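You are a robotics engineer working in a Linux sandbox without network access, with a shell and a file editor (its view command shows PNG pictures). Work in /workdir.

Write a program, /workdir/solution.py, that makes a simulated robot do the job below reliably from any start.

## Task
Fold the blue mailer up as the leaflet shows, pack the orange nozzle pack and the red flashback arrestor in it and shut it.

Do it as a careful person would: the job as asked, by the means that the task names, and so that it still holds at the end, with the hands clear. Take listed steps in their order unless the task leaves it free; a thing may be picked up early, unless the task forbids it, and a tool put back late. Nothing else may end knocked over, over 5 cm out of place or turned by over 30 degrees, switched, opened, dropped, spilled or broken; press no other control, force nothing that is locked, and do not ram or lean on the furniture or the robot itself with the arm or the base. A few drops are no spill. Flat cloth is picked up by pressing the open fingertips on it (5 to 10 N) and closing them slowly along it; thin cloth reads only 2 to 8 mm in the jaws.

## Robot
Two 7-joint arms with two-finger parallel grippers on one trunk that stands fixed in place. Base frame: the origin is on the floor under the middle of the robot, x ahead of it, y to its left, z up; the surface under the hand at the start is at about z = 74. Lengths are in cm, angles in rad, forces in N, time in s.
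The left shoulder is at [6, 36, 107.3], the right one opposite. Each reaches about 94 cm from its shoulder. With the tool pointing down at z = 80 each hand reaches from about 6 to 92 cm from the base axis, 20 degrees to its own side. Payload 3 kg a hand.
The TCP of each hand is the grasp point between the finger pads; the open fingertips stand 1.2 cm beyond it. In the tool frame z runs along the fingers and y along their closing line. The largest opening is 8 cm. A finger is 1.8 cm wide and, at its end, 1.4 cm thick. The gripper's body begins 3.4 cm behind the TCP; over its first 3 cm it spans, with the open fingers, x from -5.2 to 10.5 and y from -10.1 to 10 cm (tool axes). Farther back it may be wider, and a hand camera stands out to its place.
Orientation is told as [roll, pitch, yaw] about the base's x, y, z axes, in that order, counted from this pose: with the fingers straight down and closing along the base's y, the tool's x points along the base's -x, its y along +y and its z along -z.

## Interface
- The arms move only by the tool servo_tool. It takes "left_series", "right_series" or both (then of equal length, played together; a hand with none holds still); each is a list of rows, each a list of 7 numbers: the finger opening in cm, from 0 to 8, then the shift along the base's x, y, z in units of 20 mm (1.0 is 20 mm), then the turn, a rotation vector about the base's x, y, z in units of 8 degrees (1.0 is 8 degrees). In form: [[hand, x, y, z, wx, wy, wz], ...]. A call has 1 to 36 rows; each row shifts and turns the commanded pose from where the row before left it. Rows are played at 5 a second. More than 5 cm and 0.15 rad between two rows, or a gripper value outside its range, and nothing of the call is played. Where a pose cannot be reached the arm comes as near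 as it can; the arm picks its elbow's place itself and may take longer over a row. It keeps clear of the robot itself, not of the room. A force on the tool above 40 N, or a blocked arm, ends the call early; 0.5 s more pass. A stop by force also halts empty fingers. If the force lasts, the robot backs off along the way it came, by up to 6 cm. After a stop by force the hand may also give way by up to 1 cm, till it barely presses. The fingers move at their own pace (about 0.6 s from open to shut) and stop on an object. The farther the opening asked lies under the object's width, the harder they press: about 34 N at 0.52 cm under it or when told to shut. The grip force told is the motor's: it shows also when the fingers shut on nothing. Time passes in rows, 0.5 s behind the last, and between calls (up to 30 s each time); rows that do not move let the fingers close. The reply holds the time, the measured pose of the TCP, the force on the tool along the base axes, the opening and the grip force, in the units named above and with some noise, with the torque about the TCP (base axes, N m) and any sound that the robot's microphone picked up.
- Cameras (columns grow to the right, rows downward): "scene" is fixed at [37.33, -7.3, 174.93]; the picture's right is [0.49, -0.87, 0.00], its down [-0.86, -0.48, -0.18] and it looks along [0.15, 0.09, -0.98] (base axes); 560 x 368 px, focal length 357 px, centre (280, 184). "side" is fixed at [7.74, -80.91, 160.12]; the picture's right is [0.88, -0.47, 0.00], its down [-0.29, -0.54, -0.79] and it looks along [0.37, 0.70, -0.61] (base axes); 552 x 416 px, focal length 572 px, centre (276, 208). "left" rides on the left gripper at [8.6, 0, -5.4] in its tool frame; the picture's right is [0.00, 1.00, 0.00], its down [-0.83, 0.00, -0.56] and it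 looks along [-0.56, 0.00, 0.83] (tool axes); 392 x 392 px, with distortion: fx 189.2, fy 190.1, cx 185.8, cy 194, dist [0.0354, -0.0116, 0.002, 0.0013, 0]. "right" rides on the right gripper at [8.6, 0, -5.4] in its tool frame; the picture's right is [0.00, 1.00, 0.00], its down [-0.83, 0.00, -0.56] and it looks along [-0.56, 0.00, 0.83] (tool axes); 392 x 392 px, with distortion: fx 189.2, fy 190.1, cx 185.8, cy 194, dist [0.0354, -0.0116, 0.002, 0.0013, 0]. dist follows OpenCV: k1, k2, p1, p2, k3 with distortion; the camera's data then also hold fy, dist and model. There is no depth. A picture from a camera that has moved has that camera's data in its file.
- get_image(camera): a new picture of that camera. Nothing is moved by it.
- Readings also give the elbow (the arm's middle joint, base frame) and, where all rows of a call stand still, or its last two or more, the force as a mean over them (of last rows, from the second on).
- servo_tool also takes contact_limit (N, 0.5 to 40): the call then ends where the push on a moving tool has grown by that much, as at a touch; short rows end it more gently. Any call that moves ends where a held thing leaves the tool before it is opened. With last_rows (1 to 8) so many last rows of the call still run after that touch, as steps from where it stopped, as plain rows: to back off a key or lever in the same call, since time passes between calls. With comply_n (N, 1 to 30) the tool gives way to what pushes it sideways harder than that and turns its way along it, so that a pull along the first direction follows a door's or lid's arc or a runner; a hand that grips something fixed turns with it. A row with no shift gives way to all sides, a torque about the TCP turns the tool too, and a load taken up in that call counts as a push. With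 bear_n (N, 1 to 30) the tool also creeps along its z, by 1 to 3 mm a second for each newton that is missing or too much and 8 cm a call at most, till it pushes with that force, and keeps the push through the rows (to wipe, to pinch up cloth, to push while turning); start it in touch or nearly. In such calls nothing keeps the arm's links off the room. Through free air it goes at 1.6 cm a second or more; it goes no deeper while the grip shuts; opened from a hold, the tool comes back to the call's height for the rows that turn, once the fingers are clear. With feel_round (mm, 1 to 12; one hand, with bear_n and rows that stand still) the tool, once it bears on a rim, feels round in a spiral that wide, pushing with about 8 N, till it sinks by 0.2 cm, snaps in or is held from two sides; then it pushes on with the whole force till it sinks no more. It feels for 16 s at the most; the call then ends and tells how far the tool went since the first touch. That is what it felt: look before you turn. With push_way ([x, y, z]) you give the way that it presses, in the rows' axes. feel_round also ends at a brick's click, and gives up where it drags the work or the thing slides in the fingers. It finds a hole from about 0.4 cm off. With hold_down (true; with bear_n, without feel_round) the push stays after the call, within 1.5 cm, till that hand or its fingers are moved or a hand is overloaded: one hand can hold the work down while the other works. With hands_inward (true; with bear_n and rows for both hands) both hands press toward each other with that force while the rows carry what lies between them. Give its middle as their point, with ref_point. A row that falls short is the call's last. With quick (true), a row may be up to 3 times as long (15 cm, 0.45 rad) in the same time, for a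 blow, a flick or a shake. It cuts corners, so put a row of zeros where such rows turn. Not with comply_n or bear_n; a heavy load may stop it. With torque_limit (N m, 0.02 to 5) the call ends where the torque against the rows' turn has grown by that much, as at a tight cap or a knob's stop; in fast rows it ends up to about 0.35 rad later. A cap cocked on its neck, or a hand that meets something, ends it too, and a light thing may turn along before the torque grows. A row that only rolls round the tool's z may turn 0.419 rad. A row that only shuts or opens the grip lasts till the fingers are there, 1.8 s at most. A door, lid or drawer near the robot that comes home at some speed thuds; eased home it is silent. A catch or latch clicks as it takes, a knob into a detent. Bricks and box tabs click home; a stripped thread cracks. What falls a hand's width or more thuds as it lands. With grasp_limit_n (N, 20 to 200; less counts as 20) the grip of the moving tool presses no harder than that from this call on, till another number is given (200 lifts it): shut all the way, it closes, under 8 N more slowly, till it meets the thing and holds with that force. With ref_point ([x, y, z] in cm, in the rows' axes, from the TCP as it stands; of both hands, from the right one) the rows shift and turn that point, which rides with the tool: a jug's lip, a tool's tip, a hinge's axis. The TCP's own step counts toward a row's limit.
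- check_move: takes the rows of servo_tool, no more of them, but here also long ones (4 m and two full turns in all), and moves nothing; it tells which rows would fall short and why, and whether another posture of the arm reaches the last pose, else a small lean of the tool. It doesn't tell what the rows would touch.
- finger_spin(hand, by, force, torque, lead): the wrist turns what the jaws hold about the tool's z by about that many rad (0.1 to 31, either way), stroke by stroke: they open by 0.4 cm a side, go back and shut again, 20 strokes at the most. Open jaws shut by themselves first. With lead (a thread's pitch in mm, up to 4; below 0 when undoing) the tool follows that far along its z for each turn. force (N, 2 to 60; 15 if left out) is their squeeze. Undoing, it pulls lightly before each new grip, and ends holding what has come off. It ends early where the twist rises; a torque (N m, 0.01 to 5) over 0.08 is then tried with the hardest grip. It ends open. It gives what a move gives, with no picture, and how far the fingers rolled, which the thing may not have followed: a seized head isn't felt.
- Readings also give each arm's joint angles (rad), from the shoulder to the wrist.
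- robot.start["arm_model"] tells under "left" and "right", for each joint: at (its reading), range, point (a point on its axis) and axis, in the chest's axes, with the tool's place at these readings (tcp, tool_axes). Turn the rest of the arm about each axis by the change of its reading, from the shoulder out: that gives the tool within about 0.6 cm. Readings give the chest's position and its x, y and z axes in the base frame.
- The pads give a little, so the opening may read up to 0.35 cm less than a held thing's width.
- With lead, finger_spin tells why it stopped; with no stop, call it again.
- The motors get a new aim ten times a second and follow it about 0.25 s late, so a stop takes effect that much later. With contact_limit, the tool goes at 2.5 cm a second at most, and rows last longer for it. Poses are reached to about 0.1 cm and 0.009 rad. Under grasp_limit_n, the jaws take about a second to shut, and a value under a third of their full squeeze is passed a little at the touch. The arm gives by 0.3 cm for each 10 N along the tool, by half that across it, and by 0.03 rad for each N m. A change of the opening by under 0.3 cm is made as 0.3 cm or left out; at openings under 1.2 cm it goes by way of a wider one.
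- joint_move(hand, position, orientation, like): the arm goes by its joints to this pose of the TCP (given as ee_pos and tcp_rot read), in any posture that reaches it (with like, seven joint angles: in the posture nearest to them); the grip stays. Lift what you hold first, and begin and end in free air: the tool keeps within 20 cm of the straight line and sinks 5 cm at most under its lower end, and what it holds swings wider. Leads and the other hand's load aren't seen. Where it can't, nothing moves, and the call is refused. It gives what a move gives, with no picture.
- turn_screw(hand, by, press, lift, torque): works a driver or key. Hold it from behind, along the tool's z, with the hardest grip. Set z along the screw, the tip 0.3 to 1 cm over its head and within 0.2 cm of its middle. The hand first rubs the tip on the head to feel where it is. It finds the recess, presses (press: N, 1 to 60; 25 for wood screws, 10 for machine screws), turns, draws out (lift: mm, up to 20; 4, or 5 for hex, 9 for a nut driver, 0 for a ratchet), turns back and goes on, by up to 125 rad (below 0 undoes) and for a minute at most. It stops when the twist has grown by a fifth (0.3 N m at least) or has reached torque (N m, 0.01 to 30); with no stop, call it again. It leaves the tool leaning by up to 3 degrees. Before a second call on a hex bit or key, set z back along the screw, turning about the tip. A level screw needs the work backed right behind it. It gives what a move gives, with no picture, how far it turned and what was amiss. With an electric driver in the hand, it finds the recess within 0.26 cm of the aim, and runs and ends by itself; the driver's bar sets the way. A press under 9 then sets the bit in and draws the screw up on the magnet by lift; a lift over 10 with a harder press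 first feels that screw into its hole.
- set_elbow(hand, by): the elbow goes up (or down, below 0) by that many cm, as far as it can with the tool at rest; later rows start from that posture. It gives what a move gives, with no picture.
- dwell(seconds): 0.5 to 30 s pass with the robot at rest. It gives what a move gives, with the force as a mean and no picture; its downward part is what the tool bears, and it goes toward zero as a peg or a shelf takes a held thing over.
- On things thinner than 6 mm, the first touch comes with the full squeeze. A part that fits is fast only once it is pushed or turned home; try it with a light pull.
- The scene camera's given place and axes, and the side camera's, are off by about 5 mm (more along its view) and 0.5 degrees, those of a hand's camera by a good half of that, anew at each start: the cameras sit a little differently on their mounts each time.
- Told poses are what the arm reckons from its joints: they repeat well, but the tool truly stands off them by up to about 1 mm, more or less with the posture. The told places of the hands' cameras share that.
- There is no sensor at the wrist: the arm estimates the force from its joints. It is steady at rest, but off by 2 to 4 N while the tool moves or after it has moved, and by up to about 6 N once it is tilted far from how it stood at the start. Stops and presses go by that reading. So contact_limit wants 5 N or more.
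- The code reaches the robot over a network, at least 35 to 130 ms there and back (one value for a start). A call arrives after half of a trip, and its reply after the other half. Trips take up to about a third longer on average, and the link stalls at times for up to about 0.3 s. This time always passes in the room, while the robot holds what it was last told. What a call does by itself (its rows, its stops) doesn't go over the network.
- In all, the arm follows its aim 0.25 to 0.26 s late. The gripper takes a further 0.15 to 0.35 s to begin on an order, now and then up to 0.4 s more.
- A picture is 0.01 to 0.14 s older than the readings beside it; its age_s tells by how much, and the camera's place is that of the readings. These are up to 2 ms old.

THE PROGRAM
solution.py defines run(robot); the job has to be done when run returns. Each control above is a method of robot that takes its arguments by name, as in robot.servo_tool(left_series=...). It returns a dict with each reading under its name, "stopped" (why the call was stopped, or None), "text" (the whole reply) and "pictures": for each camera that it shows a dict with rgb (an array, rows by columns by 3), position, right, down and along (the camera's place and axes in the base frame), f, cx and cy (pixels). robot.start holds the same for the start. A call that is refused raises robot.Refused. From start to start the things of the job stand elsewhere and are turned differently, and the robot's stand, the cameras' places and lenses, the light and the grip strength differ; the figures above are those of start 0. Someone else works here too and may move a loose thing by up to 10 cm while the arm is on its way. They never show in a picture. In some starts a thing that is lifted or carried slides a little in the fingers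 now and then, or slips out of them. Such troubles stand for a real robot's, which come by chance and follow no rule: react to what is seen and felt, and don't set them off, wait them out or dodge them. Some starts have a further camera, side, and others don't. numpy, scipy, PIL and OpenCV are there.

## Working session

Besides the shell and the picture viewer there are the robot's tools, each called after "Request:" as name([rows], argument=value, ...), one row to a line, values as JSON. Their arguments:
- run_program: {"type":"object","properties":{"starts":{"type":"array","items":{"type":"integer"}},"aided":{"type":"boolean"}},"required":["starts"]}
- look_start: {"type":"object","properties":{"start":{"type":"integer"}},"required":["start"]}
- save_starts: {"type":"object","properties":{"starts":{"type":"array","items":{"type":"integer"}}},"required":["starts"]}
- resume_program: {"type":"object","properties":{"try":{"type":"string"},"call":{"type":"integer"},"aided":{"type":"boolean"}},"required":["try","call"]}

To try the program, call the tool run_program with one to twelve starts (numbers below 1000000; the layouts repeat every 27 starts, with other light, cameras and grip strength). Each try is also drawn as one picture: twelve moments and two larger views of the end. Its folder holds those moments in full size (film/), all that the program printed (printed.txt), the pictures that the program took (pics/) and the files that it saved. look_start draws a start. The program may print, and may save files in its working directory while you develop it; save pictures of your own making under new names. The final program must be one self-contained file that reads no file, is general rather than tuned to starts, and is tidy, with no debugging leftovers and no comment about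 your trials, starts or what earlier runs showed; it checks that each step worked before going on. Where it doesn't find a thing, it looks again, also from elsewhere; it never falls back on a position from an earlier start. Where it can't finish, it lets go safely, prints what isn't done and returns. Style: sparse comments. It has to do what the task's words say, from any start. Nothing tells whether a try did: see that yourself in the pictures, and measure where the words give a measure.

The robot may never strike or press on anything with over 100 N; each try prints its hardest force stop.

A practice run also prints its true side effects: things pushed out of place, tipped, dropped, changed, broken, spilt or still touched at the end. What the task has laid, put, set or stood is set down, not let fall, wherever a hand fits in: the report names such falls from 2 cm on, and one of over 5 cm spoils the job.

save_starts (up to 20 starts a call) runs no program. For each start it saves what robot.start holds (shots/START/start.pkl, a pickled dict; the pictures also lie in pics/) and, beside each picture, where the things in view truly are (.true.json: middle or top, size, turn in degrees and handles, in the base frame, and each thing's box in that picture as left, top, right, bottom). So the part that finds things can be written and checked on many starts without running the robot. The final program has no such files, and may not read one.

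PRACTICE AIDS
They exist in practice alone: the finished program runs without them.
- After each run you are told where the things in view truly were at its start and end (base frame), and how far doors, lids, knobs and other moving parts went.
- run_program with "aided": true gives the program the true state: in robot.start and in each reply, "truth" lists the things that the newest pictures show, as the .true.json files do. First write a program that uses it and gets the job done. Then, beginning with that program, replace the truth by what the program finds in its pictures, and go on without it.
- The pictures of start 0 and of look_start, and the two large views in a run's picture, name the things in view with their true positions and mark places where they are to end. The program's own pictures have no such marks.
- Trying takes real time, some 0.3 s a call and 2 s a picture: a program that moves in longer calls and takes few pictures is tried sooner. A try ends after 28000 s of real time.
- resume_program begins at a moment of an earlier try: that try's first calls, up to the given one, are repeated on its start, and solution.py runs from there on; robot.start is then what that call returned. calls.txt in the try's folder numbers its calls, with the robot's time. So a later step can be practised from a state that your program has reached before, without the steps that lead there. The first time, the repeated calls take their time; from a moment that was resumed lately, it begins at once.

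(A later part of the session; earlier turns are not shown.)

Request:
run_program(starts=[33,29], aided=true)

```text
start 33: the program ran to its end; ended at 588 s after 260 calls; force stops 0; side effects: none; picture: runs/052_start33/film.png
truly, at the start (base frame, cm): blue mailer middle [57.5, 3.0, 74.1], turned -90.0 degrees; orange nozzle pack middle [66.1, 37.2, 74.9], turned -114.0 degrees; blue mailer inside top [57.9, 3.0, 74.3], turned -90.0 degrees; red flashback arrestor middle [68.0, -31.0, 75.0], turned 50.0 degrees; blue mailer right inner wall middle [57.5, -16.9, 74.1], turned to 0.0 degrees (shut 90.0, open 0.0); blue mailer right wall top middle [57.5, -13.5, 74.1], turned to 0.0 degrees (shut 90.0, open 0.0); blue mailer right outer wall middle [57.5, -10.0, 74.1], turned to 0.0 degrees (shut 90.0, open 0.0); blue mailer right front ear middle [48.3, -9.2, 74.1], turned to -0.0 degrees (shut 90.0, open 0.0); blue mailer left inner wall middle [57.5, 22.9, 74.1], turned to 0.0 degrees (shut 90.0, open 0.0); blue mailer left wall top middle [57.5, 19.5, 74.1], turned to 0.0 degrees (shut 90.0, open 0.0); blue mailer left front ear middle [48.3, 15.3, 74.1], turned to -0.0 degrees (shut 90.0, open 0.0); blue mailer left outer wall middle [57.5, 16.0, 74.1], turned to 0.0 degrees (shut 90.0, open 0.0); blue mailer right back ear middle [66.7, -9.2, 74.1], turned to 0.0 degrees (shut 90.0, open 0.0); blue mailer front wall middle [48.2, 3.0, 74.1], turned to 0.0 degrees (shut 90.0, open 0.0); blue mailer left back ear middle [66.7, 15.3, 74.1], turned to 0.0 degrees (shut 90.0, open 0.0); blue mailer back wall middle [66.8, 3.0, 74.1], turned to -0.0 degrees (shut 90.0, open 0.0)
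truly, at the end (base frame, cm): blue mailer middle [58.5, 6.5, 74.1], turned -92.0 degrees; orange nozzle pack middle [58.6, 10.1, 75.2], turned 178.0 degrees; blue mailer inside top [58.9, 6.5, 74.3], turned -92.0 degrees; red flashback arrestor middle [58.1, 2.4, 75.3], turned -2.0 degrees; blue mailer left wall top middle [58.8, 16.0, 80.5], turned to 86.3 degrees (shut 90.0, open 0.0); blue mailer right wall top middle [58.0, -8.1, 78.6], turned to 55.8 degrees (shut 90.0, open 0.0); blue mailer right inner wall middle [58.1, -5.2, 80.0], turned to 62.4 degrees (shut 90.0, open 0.0); blue mailer left lid wing middle [58.9, 14.7, 78.1], turned to 103.0 degrees (shut 90.0, open 0.0); blue mailer left outer wall middle [58.8, 16.3, 77.3], turned to 89.6 degrees (shut 90.0, open 0.0); blue mailer left inner wall middle [58.8, 15.6, 77.4], turned to 93.1 degrees (shut 90.0, open 0.0); blue mailer left front ear middle [55.4, 16.1, 77.2], turned to 89.5 degrees (shut 90.0, open 0.0); blue mailer left back ear middle [62.2, 15.9, 77.2], turned to 89.5 degrees (shut 90.0, open 0.0); blue mailer right outer wall middle [58.0, -5.7, 76.2], turned to 40.3 degrees (shut 90.0, open 0.0); blue mailer right lid wing middle [58.3, -1.7, 78.1], turned to 103.2 degrees (shut 90.0, open 0.0); blue mailer right back ear middle [61.5, -3.1, 77.2], turned to 89.5 degrees (shut 90.0, open 0.0); blue mailer lid middle [58.6, 6.5, 80.4], turned to 90.7 degrees (shut 90.0, open 0.0)
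truly, parts that move: blue mailer right inner wall turns from 90 (shut) to 0 (open) degrees: 0 at the start, -0.1 to 111 on the way, 62.4 at the end; blue mailer right wall top turns from 90 (shut) to 0 (open) degrees: 0 at the start, -0.4 to 99.2 on the way, 55.8 at the end; blue mailer right outer wall turns from 90 (shut) to 0 (open) degrees: 0 at the start, 0 to 90.6 on the way, 40.3 at the end; blue mailer right front ear turns from 90 (shut) to 0 (open) degrees: -0 at the start, -11 to 167.9 on the way, 89.5 at the end; blue mailer left inner wall turns from 90 (shut) to 0 (open) degrees: 0 at the start, 0 to 106.9 on the way, 93.1 at the end; blue mailer left wall top turns from 90 (shut) to 0 (open) degrees: 0 at the start, -0.4 to 98.1 on the way, 86.3 at the end; blue mailer left front ear turns from 90 (shut) to 0 (open) degrees: -0 at the start, -11 to 165.5 on the way, 89.5 at the end; blue mailer left outer wall turns from 90 (shut) to 0 (open) degrees: 0 at the start, 0 to 90.8 on the way, 89.6 at the end
[1.1, -1.8, 1.3]
shut F=90 B=90 Lid=91 T=89 lFe=90 lBe=90 lO=90 lT=86 lI=93 lW=103 rFe=90 rBe=90 rO=40 rT=56 rI=62 rW=103

start 29: the program ran to its end; ended at 402 s after 195 calls; force stops 2, the hardest at 40 N; side effects: none; picture: runs/052_start29/film.png
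truly, at the start (base frame, cm): blue mailer middle [52.5, -2.0, 74.1], turned -90.0 degrees; orange nozzle pack middle [61.8, 35.2, 74.9], turned -107.0 degrees; blue mailer inside top [52.9, -2.0, 74.3], turned -90.0 degrees; red flashback arrestor middle [59.9, -30.4, 75.0], turned -170.0 degrees; blue mailer left inner wall middle [52.5, 17.9, 74.1], turned to 0.0 degrees (shut 90.0, open 0.0); blue mailer left wall top middle [52.5, 14.5, 74.1], turned to 0.0 degrees (shut 90.0, open 0.0); blue mailer left outer wall middle [52.5, 11.0, 74.1], turned to 0.0 degrees (shut 90.0, open 0.0); blue mailer left front ear middle [43.3, 10.3, 74.1], turned to -0.0 degrees (shut 90.0, open 0.0); blue mailer left back ear middle [61.7, 10.3, 74.1], turned to 0.0 degrees (shut 90.0, open 0.0); blue mailer front wall middle [43.2, -2.0, 74.1], turned to 0.0 degrees (shut 90.0, open 0.0); blue mailer right inner wall middle [52.5, -21.9, 74.1], turned to 0.0 degrees (shut 90.0, open 0.0); blue mailer left lid wing middle [71.0, 9.1, 74.1], turned to 0.0 degrees (shut 90.0, open 0.0); blue mailer right wall top middle [52.5, -18.5, 74.1], turned to 0.0 degrees (shut 90.0, open 0.0); blue mailer right back ear middle [61.7, -14.2, 74.1], turned to 0.0 degrees (shut 90.0, open 0.0); blue mailer back wall middle [61.8, -2.0, 74.1], turned to -0.0 degrees (shut 90.0, open 0.0); blue mailer right outer wall middle [52.5, -15.0, 74.1], turned to 0.0 degrees (shut 90.0, open 0.0)
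truly, at the end (base frame, cm): blue mailer middle [65.7, -5.1, 74.1], turned -72.0 degrees; orange nozzle pack middle [65.0, -1.4, 75.2], turned -162.0 degrees; blue mailer inside top [66.1, -5.0, 74.3], turned -72.0 degrees; red flashback arrestor middle [67.2, -8.8, 75.3], turned -162.0 degrees; blue mailer right lid wing middle [79.7, -12.2, 85.0], turned to 0.7 degrees (shut 90.0, open 0.0); blue mailer right back ear middle [77.3, -13.5, 76.9], turned to -40.0 degrees (shut 90.0, open 0.0); blue mailer right inner wall middle [72.0, -24.0, 74.2], turned to -0.1 degrees (shut 90.0, open 0.0); blue mailer right wall top middle [70.9, -20.8, 74.2], turned to 0.4 degrees (shut 90.0, open 0.0); blue mailer right outer wall middle [69.8, -17.5, 74.2], turned to 0.0 degrees (shut 90.0, open 0.0); blue mailer lid middle [76.2, -1.7, 84.9], turned to -33.4 degrees (shut 90.0, open 0.0); blue mailer tuck flap middle [81.7, 0.1, 91.5], turned to -0.0 degrees (shut 90.0, open 0.0); blue mailer left lid wing middle [72.8, 8.8, 84.9], turned to -1.1 degrees (shut 90.0, open 0.0); blue mailer right front ear middle [61.2, -19.5, 75.6], turned to -1.5 degrees (shut 90.0, open 0.0); blue mailer back wall middle [72.0, -3.1, 77.3], turned to 82.0 degrees (shut 90.0, open 0.0); blue mailer left inner wall middle [59.5, 13.8, 74.2], turned to 0.2 degrees (shut 90.0, open 0.0); blue mailer left wall top middle [60.5, 10.5, 74.2], turned to -0.2 degrees (shut 90.0, open 0.0)
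truly, parts that move: blue mailer left inner wall turns from 90 (shut) to 0 (open) degrees: 0 at the start, -0.1 to 0.4 on the way, 0.2 at the end; blue mailer left wall top turns from 90 (shut) to 0 (open) degrees: 0 at the start, -0.3 to 0.1 on the way, -0.2 at the end; blue mailer left outer wall turns from 90 (shut) to 0 (open) degrees: 0 at the start, -0.1 to 2.2 on the way, 0 at the end; blue mailer left front ear turns from 90 (shut) to 0 (open) degrees: -0 at the start, -2.1 to 0.6 on the way, -0.9 at the end; blue mailer left back ear turns from 90 (shut) to 0 (open) degrees: 0 at the start, -75.1 to 0 on the way, -40.4 at the end; blue mailer front wall turns from 90 (shut) to 0 (open) degrees: 0 at the start, 0 to 78.5 on the way, 30.3 at the end; blue mailer right inner wall turns from 90 (shut) to 0 (open) degrees: 0 at the start, -0.2 to 0.4 on the way, -0.1 at the end; blue mailer left lid wing turns from 90 (shut) to 0 (open) degrees: 0 at the start, -1.2 to 7.5 on the way, -1.1 at the end
TROUBLE a pose was out of reach
flaps F=30 B=82 Lid=-33 T=-0 lFe=-1 lBe=-40 lO=0 lT=-0 lI=0 lW=-1 rFe=-2 rBe=-40 rO=0 rT=0 rI=-0 rW=1
```

```bash
cd /workdir; ls runs | tail -3
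```

```text
050_start0
052_start29
052_start33
```

```bash
cd /workdir; grep -v "^\[.*E \(behind\|free\)" runs/052_start33/marks.txt | cut -c1-170 | head -90; echo; head -42 runs/052_start29/marks.txt | cut -c1-200; ls -la runs/052_start*/looks.pkl
```

```text
== done calibrate calls 13
[21] height 0.26 re0.12,0.05,0.61  @57.5,3.0,-0.1 y0
[22] height 0.03 
[23] B push le0.25,0.29,0.22 re0.03,0.11,0.61  @57.4,3.1,-0.1 y1
[24] B 56 le0.11,0.13,0.20 B=45 Lid=14 lW=8
[25] B rest le-0.15,-0.01,0.02 B=10 lW=1
[32] B under le0.01,-0.07,-0.17 Lid=-1
[33] B scoop re0.02,0.12,0.61 B=56 Lid=9 lW=7 @57.0,2.9,0.0 y1
[34] B grip B=59 Lid=10 lW=-1 @57.0,2.9,-0.1 y1
[35] B 135 le-0.22,-0.33,0.49 B=132 Lid=-38 lW=-3 @57.0,2.9,-0.1 y2
[36] B over B=159 Lid=-66 lBe=-72 rBe=-72
[38] B back le-0.21,-0.16,-0.17 re0.14,0.14,0.59 B=82 Lid=-24 lBe=-41 rBe=-42 @57.1,2.9,0.0 y1
[41] F held le-0.12,-0.12,-0.11 re0.07,0.00,0.59 lW=-1 @57.4,2.9,-0.1 y1
[42] F tilt le-0.00,-0.27,-0.06 re0.07,0.11,0.63 F=59 B=84 Lid=-61 @54.4,3.0,5.3 y2 t59
[46] F down le-0.11,-0.08,0.00 F=30 B=92 Lid=-32 rBe=-41? @58.6,3.0,0.0 y1
[49] B free le-0.09,-0.14,-0.22 B=90 @58.7,3.0,-0.1 y2
[52] parked F=30? B=90? Lid=-33? lBe=-40 rBe=-41
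== done back_wall calls 52
[58] F under le0.09,-0.08,0.62  @58.7,2.9,-0.1 y1
[59] F 70 le0.22,-0.11,0.61 F=64 @59.1,2.9,0.0 y2
[60] F 134 re0.10,0.07,0.30 F=126 @59.2,2.9,-0.1 y3
[61] F over re0.05,0.05,0.47 F=140 lFe=-9 rFe=-9
[63] F free F=83 lFe=-1 rFe=-1
[67] parked F=83? B=89? Lid=-33? lBe=-40 rBe=-41 @59.2,3.0,-0.1 y3
== done front_wall calls 67
[74] E over F=85 lFe=166 @59.4,3.0,0.0 y2
[79] E over Lid=-36 lBe=168 @59.2,2.9,0.0 y3
[85] parked F=85? B=88? Lid=-36? lFe=96 lBe=95 rBe=-41
== done ears(1) calls 85
[92] E over F=86 rFe=168 @59.3,3.0,0.0 y3
[97] E over B=88 rBe=164 @59.1,3.0,0.0 y3
[103] parked F=85? B=88? Lid=-37? lFe=96 lBe=95 rFe=96 rBe=95 @59.0,3.0,0.0 y3
== done ears(-1) calls 103
[109] pinched 0.28 F=89 B=83 @58.9,2.9,0.0 y3
[111] S tipped rO=11 @58.9,2.7,1.9 y3 t11
[112] S under 
[113] S level re0.00,-0.20,0.08 lO=27 lT=11 lI=10 rO=1 @58.9,2.8,-0.1 y3
[114] S 48 re-0.00,-0.13,0.07 lO=43 lT=16
[115] S 90 le0.02,0.12,0.05 lFe=101 lO=91 lT=33 lI=12 @59.0,2.8,0.0 y2
[116] S 137 le0.03,-0.07,0.27 lFe=96 lT=88 lI=43 @59.0,2.9,-0.1 y2
[117] S 160 le-0.10,-0.05,0.10 B=86 lFe=92 lBe=90 lT=98 lI=62 @58.9,2.9,-0.1 y2
[118] S rock le-0.12,-0.15,0.11 lFe=90 lO=89 lT=78 lI=91 @58.9,3.0,-0.1 y3
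[120] S pinch 1.30 le-0.11,-0.11,0.36 lT=72 lI=100
  NOTE heard: click, click
[122] S pinch 0.92 le-0.07,0.04,0.20 lT=81 @59.0,3.0,-0.1 y3
[125] S pressed le-0.02,-0.16,0.79 B=88 lT=86 lI=93 @58.9,2.9,-0.1 y3
[131] parked F=90? B=88? Lid=-36? lFe=90 lBe=90 lO=90 lT=87 lI=93 rFe=96 rBe=95
== done side(1) calls 131
[137] pinched 0.28  @58.8,2.9,0.0 y3
[139] S tipped  @58.7,3.2,2.0 y3 t12
[140] S under 
[141] S level le0.08,0.13,0.06 rO=27 rT=11 rI=10 @58.8,3.0,0.0 y3
[142] S 48 rO=40 rT=22 @58.8,3.0,0.0 y4
[143] S 90 re0.03,-0.18,-0.09 rO=91 rT=35 @58.8,3.1,0.0 y4
[144] S 137 re0.01,-0.02,0.10 rT=99 rI=33 @58.8,2.9,-0.1 y3
[145] S 160 rFe=93 rBe=92 rI=61 @58.7,2.9,-0.1 y3
[146] S rock rFe=90 rBe=90 rT=76 rI=94 @58.7,2.8,0.0 y3
[148] S pinch 0.90 re0.02,-0.05,0.30 rT=69 rI=111 @58.8,2.9,0.0 y3
[151] S pressed re0.08,0.08,0.94  @58.8,3.0,-0.1 y3
[157] parked F=90? B=88? Lid=-36? lFe=90 lBe=90 lO=90 lT=86 lI=93 rFe=90 rBe=90 rO=90 rT=69 rI=109
== done side(-1) calls 157
[167] took 4.16 
[169] down 4.16  ora [0.1 3.7 1.7] y-177 t13
[173] parked F=90? B=88? Lid=-36? lFe=90 lBe=90 lO=90 lT=86 lI=93 rFe=90 rBe=90 rO=90 rT=69 rI=109 ora [0.1 3.8 1.1] y-177 t0
[180] took 2.12  ora [0.1 3.8 1.1] y-177 t0
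[182] down 2.12  ora [0.1 3.8 1.1] y-177 t0 red [ 0.7 -3.7  1.6] y3 t14
[186] parked F=90? B=88? Lid=-36? lFe=90 lBe=90 lO=90 lT=86 lI=93 rFe=90 rBe=90 rO=90 rT=69 rI=109 ora [0.1 3.8 1.1] y-177 t0 red [ 0.7 -4.   1.2] y3 t0
== done items calls 186
[192] grip 0.28  @58.7,3.0,0.0 y3
[195] grip 0.28 
[196] T over B=90 T=107 @58.8,2.9,-0.1 y4
[200] T free T=59 @58.8,2.8,0.0 y4
[203] grip 0.28  @58.8,2.9,0.0 y3
[204] W twisted le-0.03,-0.03,0.16 lW=83 rI=107 @58.8,2.8,0.0 y4
[208] W behind lW=45 @58.8,2.9,0.0 y3
[209] W over lW=159 @58.8,2.8,0.0 y3
[210] W shut 0.60 lW=172 @58.8,2.8,0.0 y4
[211] W twisted rW=84 @58.8,2.9,0.0 y3
[215] W behind rW=46 @58.9,2.7,0.0 y4
  NOTE stopped in row 26 (right hand): the held thing left the tool; the commanded pose is now the measured one
[218] W over le0.01,0.13,0.03 re0.09,-0.18,-0.03 rI=105 rW=161 @58.8,3.0,0.0 y4
[219] W shut 0.60 rW=172 @58.8,3.0,0.0 y3
[220] L over re0.09,-0.23,0.03 Lid=24
[223] W free Lid=1 lW=104 rT=53 rI=63 @59.0,3.4,0.0 y1
[224] W free rO=43 rW=106 @58.5,3.9,-0.1 y0
[227] parked F=90? B=90? T=59 lFe=90 lBe=90 lO=90 lT=86 lI=93 lW=103 rFe=90? rBe=90? rO=43 rT=54 rI=64 rW=106 ora [-0.1  3.9  1.1] y-179 t0 red [-0.1 -3.9  1.2] y0 t0
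== done flaps calls 227
[231] L behind B=88
[232] L 100 B=90 Lid=10 rW=104
[233] L 120 Lid=28

== done calibrate calls 13
[21] height 0.23 re0.01,0.00,0.61  @52.5,-2.0,-0.1 y0
[22] height 0.08 
[23] B push le0.30,0.28,0.15  @52.4,-1.9,-0.1 y0
[24] B 56 le0.16,0.22,0.14 B=46 Lid=14 lW=7 @52.4,-1.9,-0.1 y1
[25] B rest B=10 lW=1 @52.4,-1.9,-0.1 y0
[32] B under Lid=-1 @52.5,-1.9,-0.1 y0
[33] B scoop B=59 Lid=9 lW=8 @52.4,-1.9,0.0 y0
[34] B grip B=65 Lid=6 lW=-0 @52.4,-1.9,-0.1 y0
[35] B 135 le-0.10,-0.02,0.40 B=131 Lid=-34 @52.4,-1.9,-0.1 y1
[36] B over le-0.17,-0.03,0.54 B=160 Lid=-63 lBe=-72 rBe=-72
[38] B back le-0.21,0.09,0.02 B=85 Lid=-25 lBe=-42 rBe=-42 @52.5,-1.9,-0.1 y1
[41] F held re-0.08,0.01,0.56 
[42] F tilt le-0.13,-0.04,0.13 re-0.08,0.08,0.59 F=60 B=83 Lid=-62 @49.4,-1.9,5.3 y1 t61
[46] F down F=31 B=90 Lid=-31 @53.2,-2.0,0.0 y1
[49] B free le-0.24,-0.00,-0.04  @53.3,-2.0,-0.1 y1
[52] parked F=31? B=90? Lid=-31 lBe=-42 rBe=-42
== done back_wall calls 52
[58] F under le0.05,-0.08,0.58 
[59] F 70 le0.20,-0.10,0.57 re-0.14,-0.10,0.02 F=62 @53.7,-2.1,0.0 y2
  NOTE stopped in row 7 (left hand): the force on the tool passed its limit at 40 N (the readings are from after the stop); the commanded pose is now the measured one
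[62] F 134 re-0.10,0.10,0.15 F=73 B=86 @56.8,-1.4,-0.1 y13
[63] F over re-0.13,-0.01,0.17 F=78 @56.9,-1.4,-0.1 y13
[65] F free re-0.06,0.10,0.13 F=44
[69] parked F=44? B=86? Lid=-32 lBe=-42 rBe=-42?
== done front_wall calls 69
[75] E behind re0.17,-0.25,0.58 lFe=-2 @57.1,-1.7,0.0 y13
  NOTE stopped in row 17 (right hand): the force on the tool passed its limit at 40 N (the readings are from after the stop); the commanded pose is now the measured on
[78] E over le0.18,0.94,0.05 re0.39,-0.81,0.60 F=39 B=82 rFe=-4 rBe=-45 @61.8,-8.6,0.0 y5
[80] E free re0.29,-0.40,0.61  @61.9,-8.3,0.0 y4
[81] E behind  @61.9,-8.2,0.0 y4
[83] E over 
[85] E free 
[89] parked F=40 B=82? Lid=-33 lBe=-41? rFe=-1 rBe=-42 @61.7,-7.6,0.0 y6
== done ears(1) calls 89
[95] E behind le0.14,0.12,0.58 rFe=-3 @61.8,-7.5,0.0 y6
[96] E over re0.02,0.35,0.05 F=18 rFe=-1 @65.8,-5.1,0.0 y18
[98] E free F=30
[99] E behind rBe=-40
[101] E over 
[103] E free 
[107] parked F=30? B=82? Lid=-33 lBe=-40 rBe=-40? @65.7,-5.1,0.0 y18
-rw-r--r-- 1 agent agent 20442789 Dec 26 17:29 runs/052_start29/looks.pkl
-rw-r--r-- 1 agent agent 23537841 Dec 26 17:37 runs/052_start33/looks.pkl
```

```bash
cd /workdir; ls; ls dev; wc -l dev/*.py; cat dev/mk.sh; cat dev/rig.py
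```

```text
__pycache__
dev
pics
runs
shots
solution.py
start0
tr.py
viz
cam.py
chk.py
dbg.py
dry.py
e1.py
e2.py
e3.py
e4.py
e5.py
e6.py
e7.py
e8.py
geo.py
job.py
kin.py
lib.py
m.py
mk.sh
mm
rig.py
scan.py
sim.py
t.py
v.py
view.py
x1.py
x2.py
   17 dev/cam.py
   28 dev/chk.py
   79 dev/dbg.py
   59 dev/dry.py
   24 dev/e1.py
   37 dev/e2.py
   23 dev/e3.py
   26 dev/e4.py
   14 dev/e5.py
   22 dev/e6.py
   19 dev/e7.py
   29 dev/e8.py
  110 dev/geo.py
  465 dev/job.py
   25 dev/kin.py
   90 dev/lib.py
   13 dev/m.py
  146 dev/rig.py
   23 dev/scan.py
  125 dev/sim.py
    4 dev/t.py
   18 dev/v.py
   40 dev/view.py
    9 dev/x1.py
    9 dev/x2.py
 1454 total
#!/bin/sh
cd /workdir; cat dev/rig.py dev/job.py dev/dbg.py $2 > solution.py
printf "def run(robot):\n    debug(robot,'''%s'''.split(';'))\n" "$1" >> solution.py
import re

import numpy as np
import cv2
from scipy.spatial.transform import Rotation

DEG = np.pi / 180
TABLE = 74.0
LEFT, RIGHT = 1, -1
SIDES = (LEFT, RIGHT)
HAND = {LEFT: 'left', RIGHT: 'right'}
DOWN = np.diag([-1.0, 1.0, -1.0])


class Trouble(Exception):
    pass


def vec(*a):
    return np.array(a, float)


def turn(axis, deg):
    return Rotation.from_rotvec(np.eye(3)['xyz'.index(axis)] * deg * DEG).as_matrix()


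def cos(deg):
    return np.cos(deg * DEG)


def sin(deg):
    return np.sin(deg * DEG)


def steps(a, b, size):
    return np.linspace(a, b, int(np.ceil(abs(b - a) / size - 1e-6)) + 1)


def upright(s=0, out=0.0, back=0.0):
    """Jaws along y, camera toward the robot; leaning out to side s and back to the robot."""
    return turn('x', -s * out) @ turn('y', -back) @ DOWN


def sideways(s, out):
    """Jaws along x, camera on top; leaning out to side s."""
    return turn('x', -s * out) @ turn('z', 90 * s) @ DOWN


def tip(R, opening, way):
    """Offset from the TCP of the fingertip corner (or edge) that leads along `way`."""
    pts = np.array([[x, y, 1.22] for x in (-0.9, 0.9) for y in (-opening / 2 - 1.43, opening / 2 + 1.43)]) @ R.T
    lead = pts @ way
    return pts[lead > lead.max() - 0.01].mean(0)


class Rig:
    """Moves the hands through (position, rotation, opening) waypoints given in the mailer's frame."""

    def __init__(self, robot):
        self.robot = robot
        self.reading = robot.start
        self.origin, self.axes = vec(50, 0, TABLE), np.eye(3)
        self.aim = {s: self.measured(s) for s in SIDES}
        self.carrying = False
        self.opening = {s: float(np.clip(self.width(s), 0, 8)) for s in SIDES}

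    def measured(self, s):
        r, h = self.reading, HAND[s]
        return vec(*r[h + '_ee_pos']), Rotation.from_euler('xyz', r[h + '_tcp_rot']).as_matrix() @ DOWN

    def local(self, pose):
        return self.axes.T @ (pose[0] - self.origin), self.axes.T @ pose[1]

    def pose(self, s):
        return self.local(self.measured(s))

    def target(self, s):
        return self.local(self.aim[s])

    def width(self, s):
        return self.reading[HAND[s] + '_grip_width']

    def trim(self, *sides):
        """Counts further moves from where the hands truly are, which cancels their standing error."""
        self.aim.update({s: self.measured(s) for s in sides})

    def settle(self, s, p, R, posture):
        """Brings the arm to the posture nearest to `posture` that gives this pose in the base frame."""
        try:
            self.reading = self.robot.joint_move(hand=HAND[s], position=p.tolist(), like=posture,
                                                 orientation=Rotation.from_matrix(R @ DOWN).as_euler('xyz').tolist())
            self.trim(s)
        except self.robot.Refused as e:
            print('REFUSED', e)

    def wait(self, seconds):
        self.reading = self.robot.dwell(seconds=seconds)

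    def move(self, paths, step=2.5, swing=7.0, rest=0, tries=4, **options):
        """Plays the hands' paths together; `step` (cm) and `swing` (degrees) limit each row."""
        paths = {s: p if isinstance(p, list) else [p] for s, p in paths.items()}
        now = {s: (*self.aim[s], self.opening[s]) for s in paths}
        rows, reached = {s: [] for s in paths}, {s: [] for s in paths}
        for i in range(max(map(len, paths.values()))):
            legs = {}
            for s, path in paths.items():
                p, R, g = (*path[min(i, len(path) - 1)], None, None)[:3]
                p = now[s][0] if p is None else self.origin + self.axes @ p
                R = now[s][1] if R is None else self.axes @ R
                legs[s] = (p - now[s][0], Rotation.from_matrix(R @ now[s][1].T).as_rotvec(), now[s][2] if g is None else g)
            n = max(max(np.linalg.norm(d) / step, np.linalg.norm(w) / DEG / swing) for d, w, _ in legs.values())
            n = max(1, int(np.ceil(n - 1e-6)))
            for s, (d, w, g) in legs.items():
                for _ in range(n):
                    now[s] = (now[s][0] + d / n, Rotation.from_rotvec(w / n).as_matrix() @ now[s][1], float(g))
                    rows[s].append([float(x) for x in (g, *(d / n / 2), *(w / n / DEG / 8))])
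                    reached[s].append(now[s])
        for s in paths:
            rows[s] += [[now[s][2]] + [0.0] * 6] * rest
            reached[s] += [now[s]] * rest
        total = len(rows[s])
        for a in range(0, total, 36):
            self.reading = self.robot.servo_tool(**{HAND[s] + '_series': rows[s][a:a + 36] for s in paths}, **options)
            for s in paths:
                *self.aim[s], self.opening[s] = reached[s][min(a + 36, total) - 1]
            why = self.reading['stopped']
            if 'out of reach' in self.reading['text']:
                self.trim(*paths)
                raise Trouble('a pose was out of reach')
            if not why:
                continue
            still = {s: self.target(s) for s in SIDES if s not in paths}
            self.trim(*SIDES)
            if 'contact_limit' in options and 'passed its limit' not in why:
                return True
            row = re.search(r'row (\d+)', why)
            jolted = any(HAND[s] + ' hand' in why for s in still)
            brushed = 'left the tool' in why and not self.carrying
            if not (tries and row and (jolted or brushed)):
                raise Trouble(why)
            if still:
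                self.move(still, step=0.3, rest=1, tries=0)
            left_over = {s: [(*self.local(w[:2]), w[2]) for w in reached[s][a + max(int(row[1]) - 2, 0):]] for s in paths}
            return self.move(left_over, step, swing, 0, tries - 1, **options)
        return False
```

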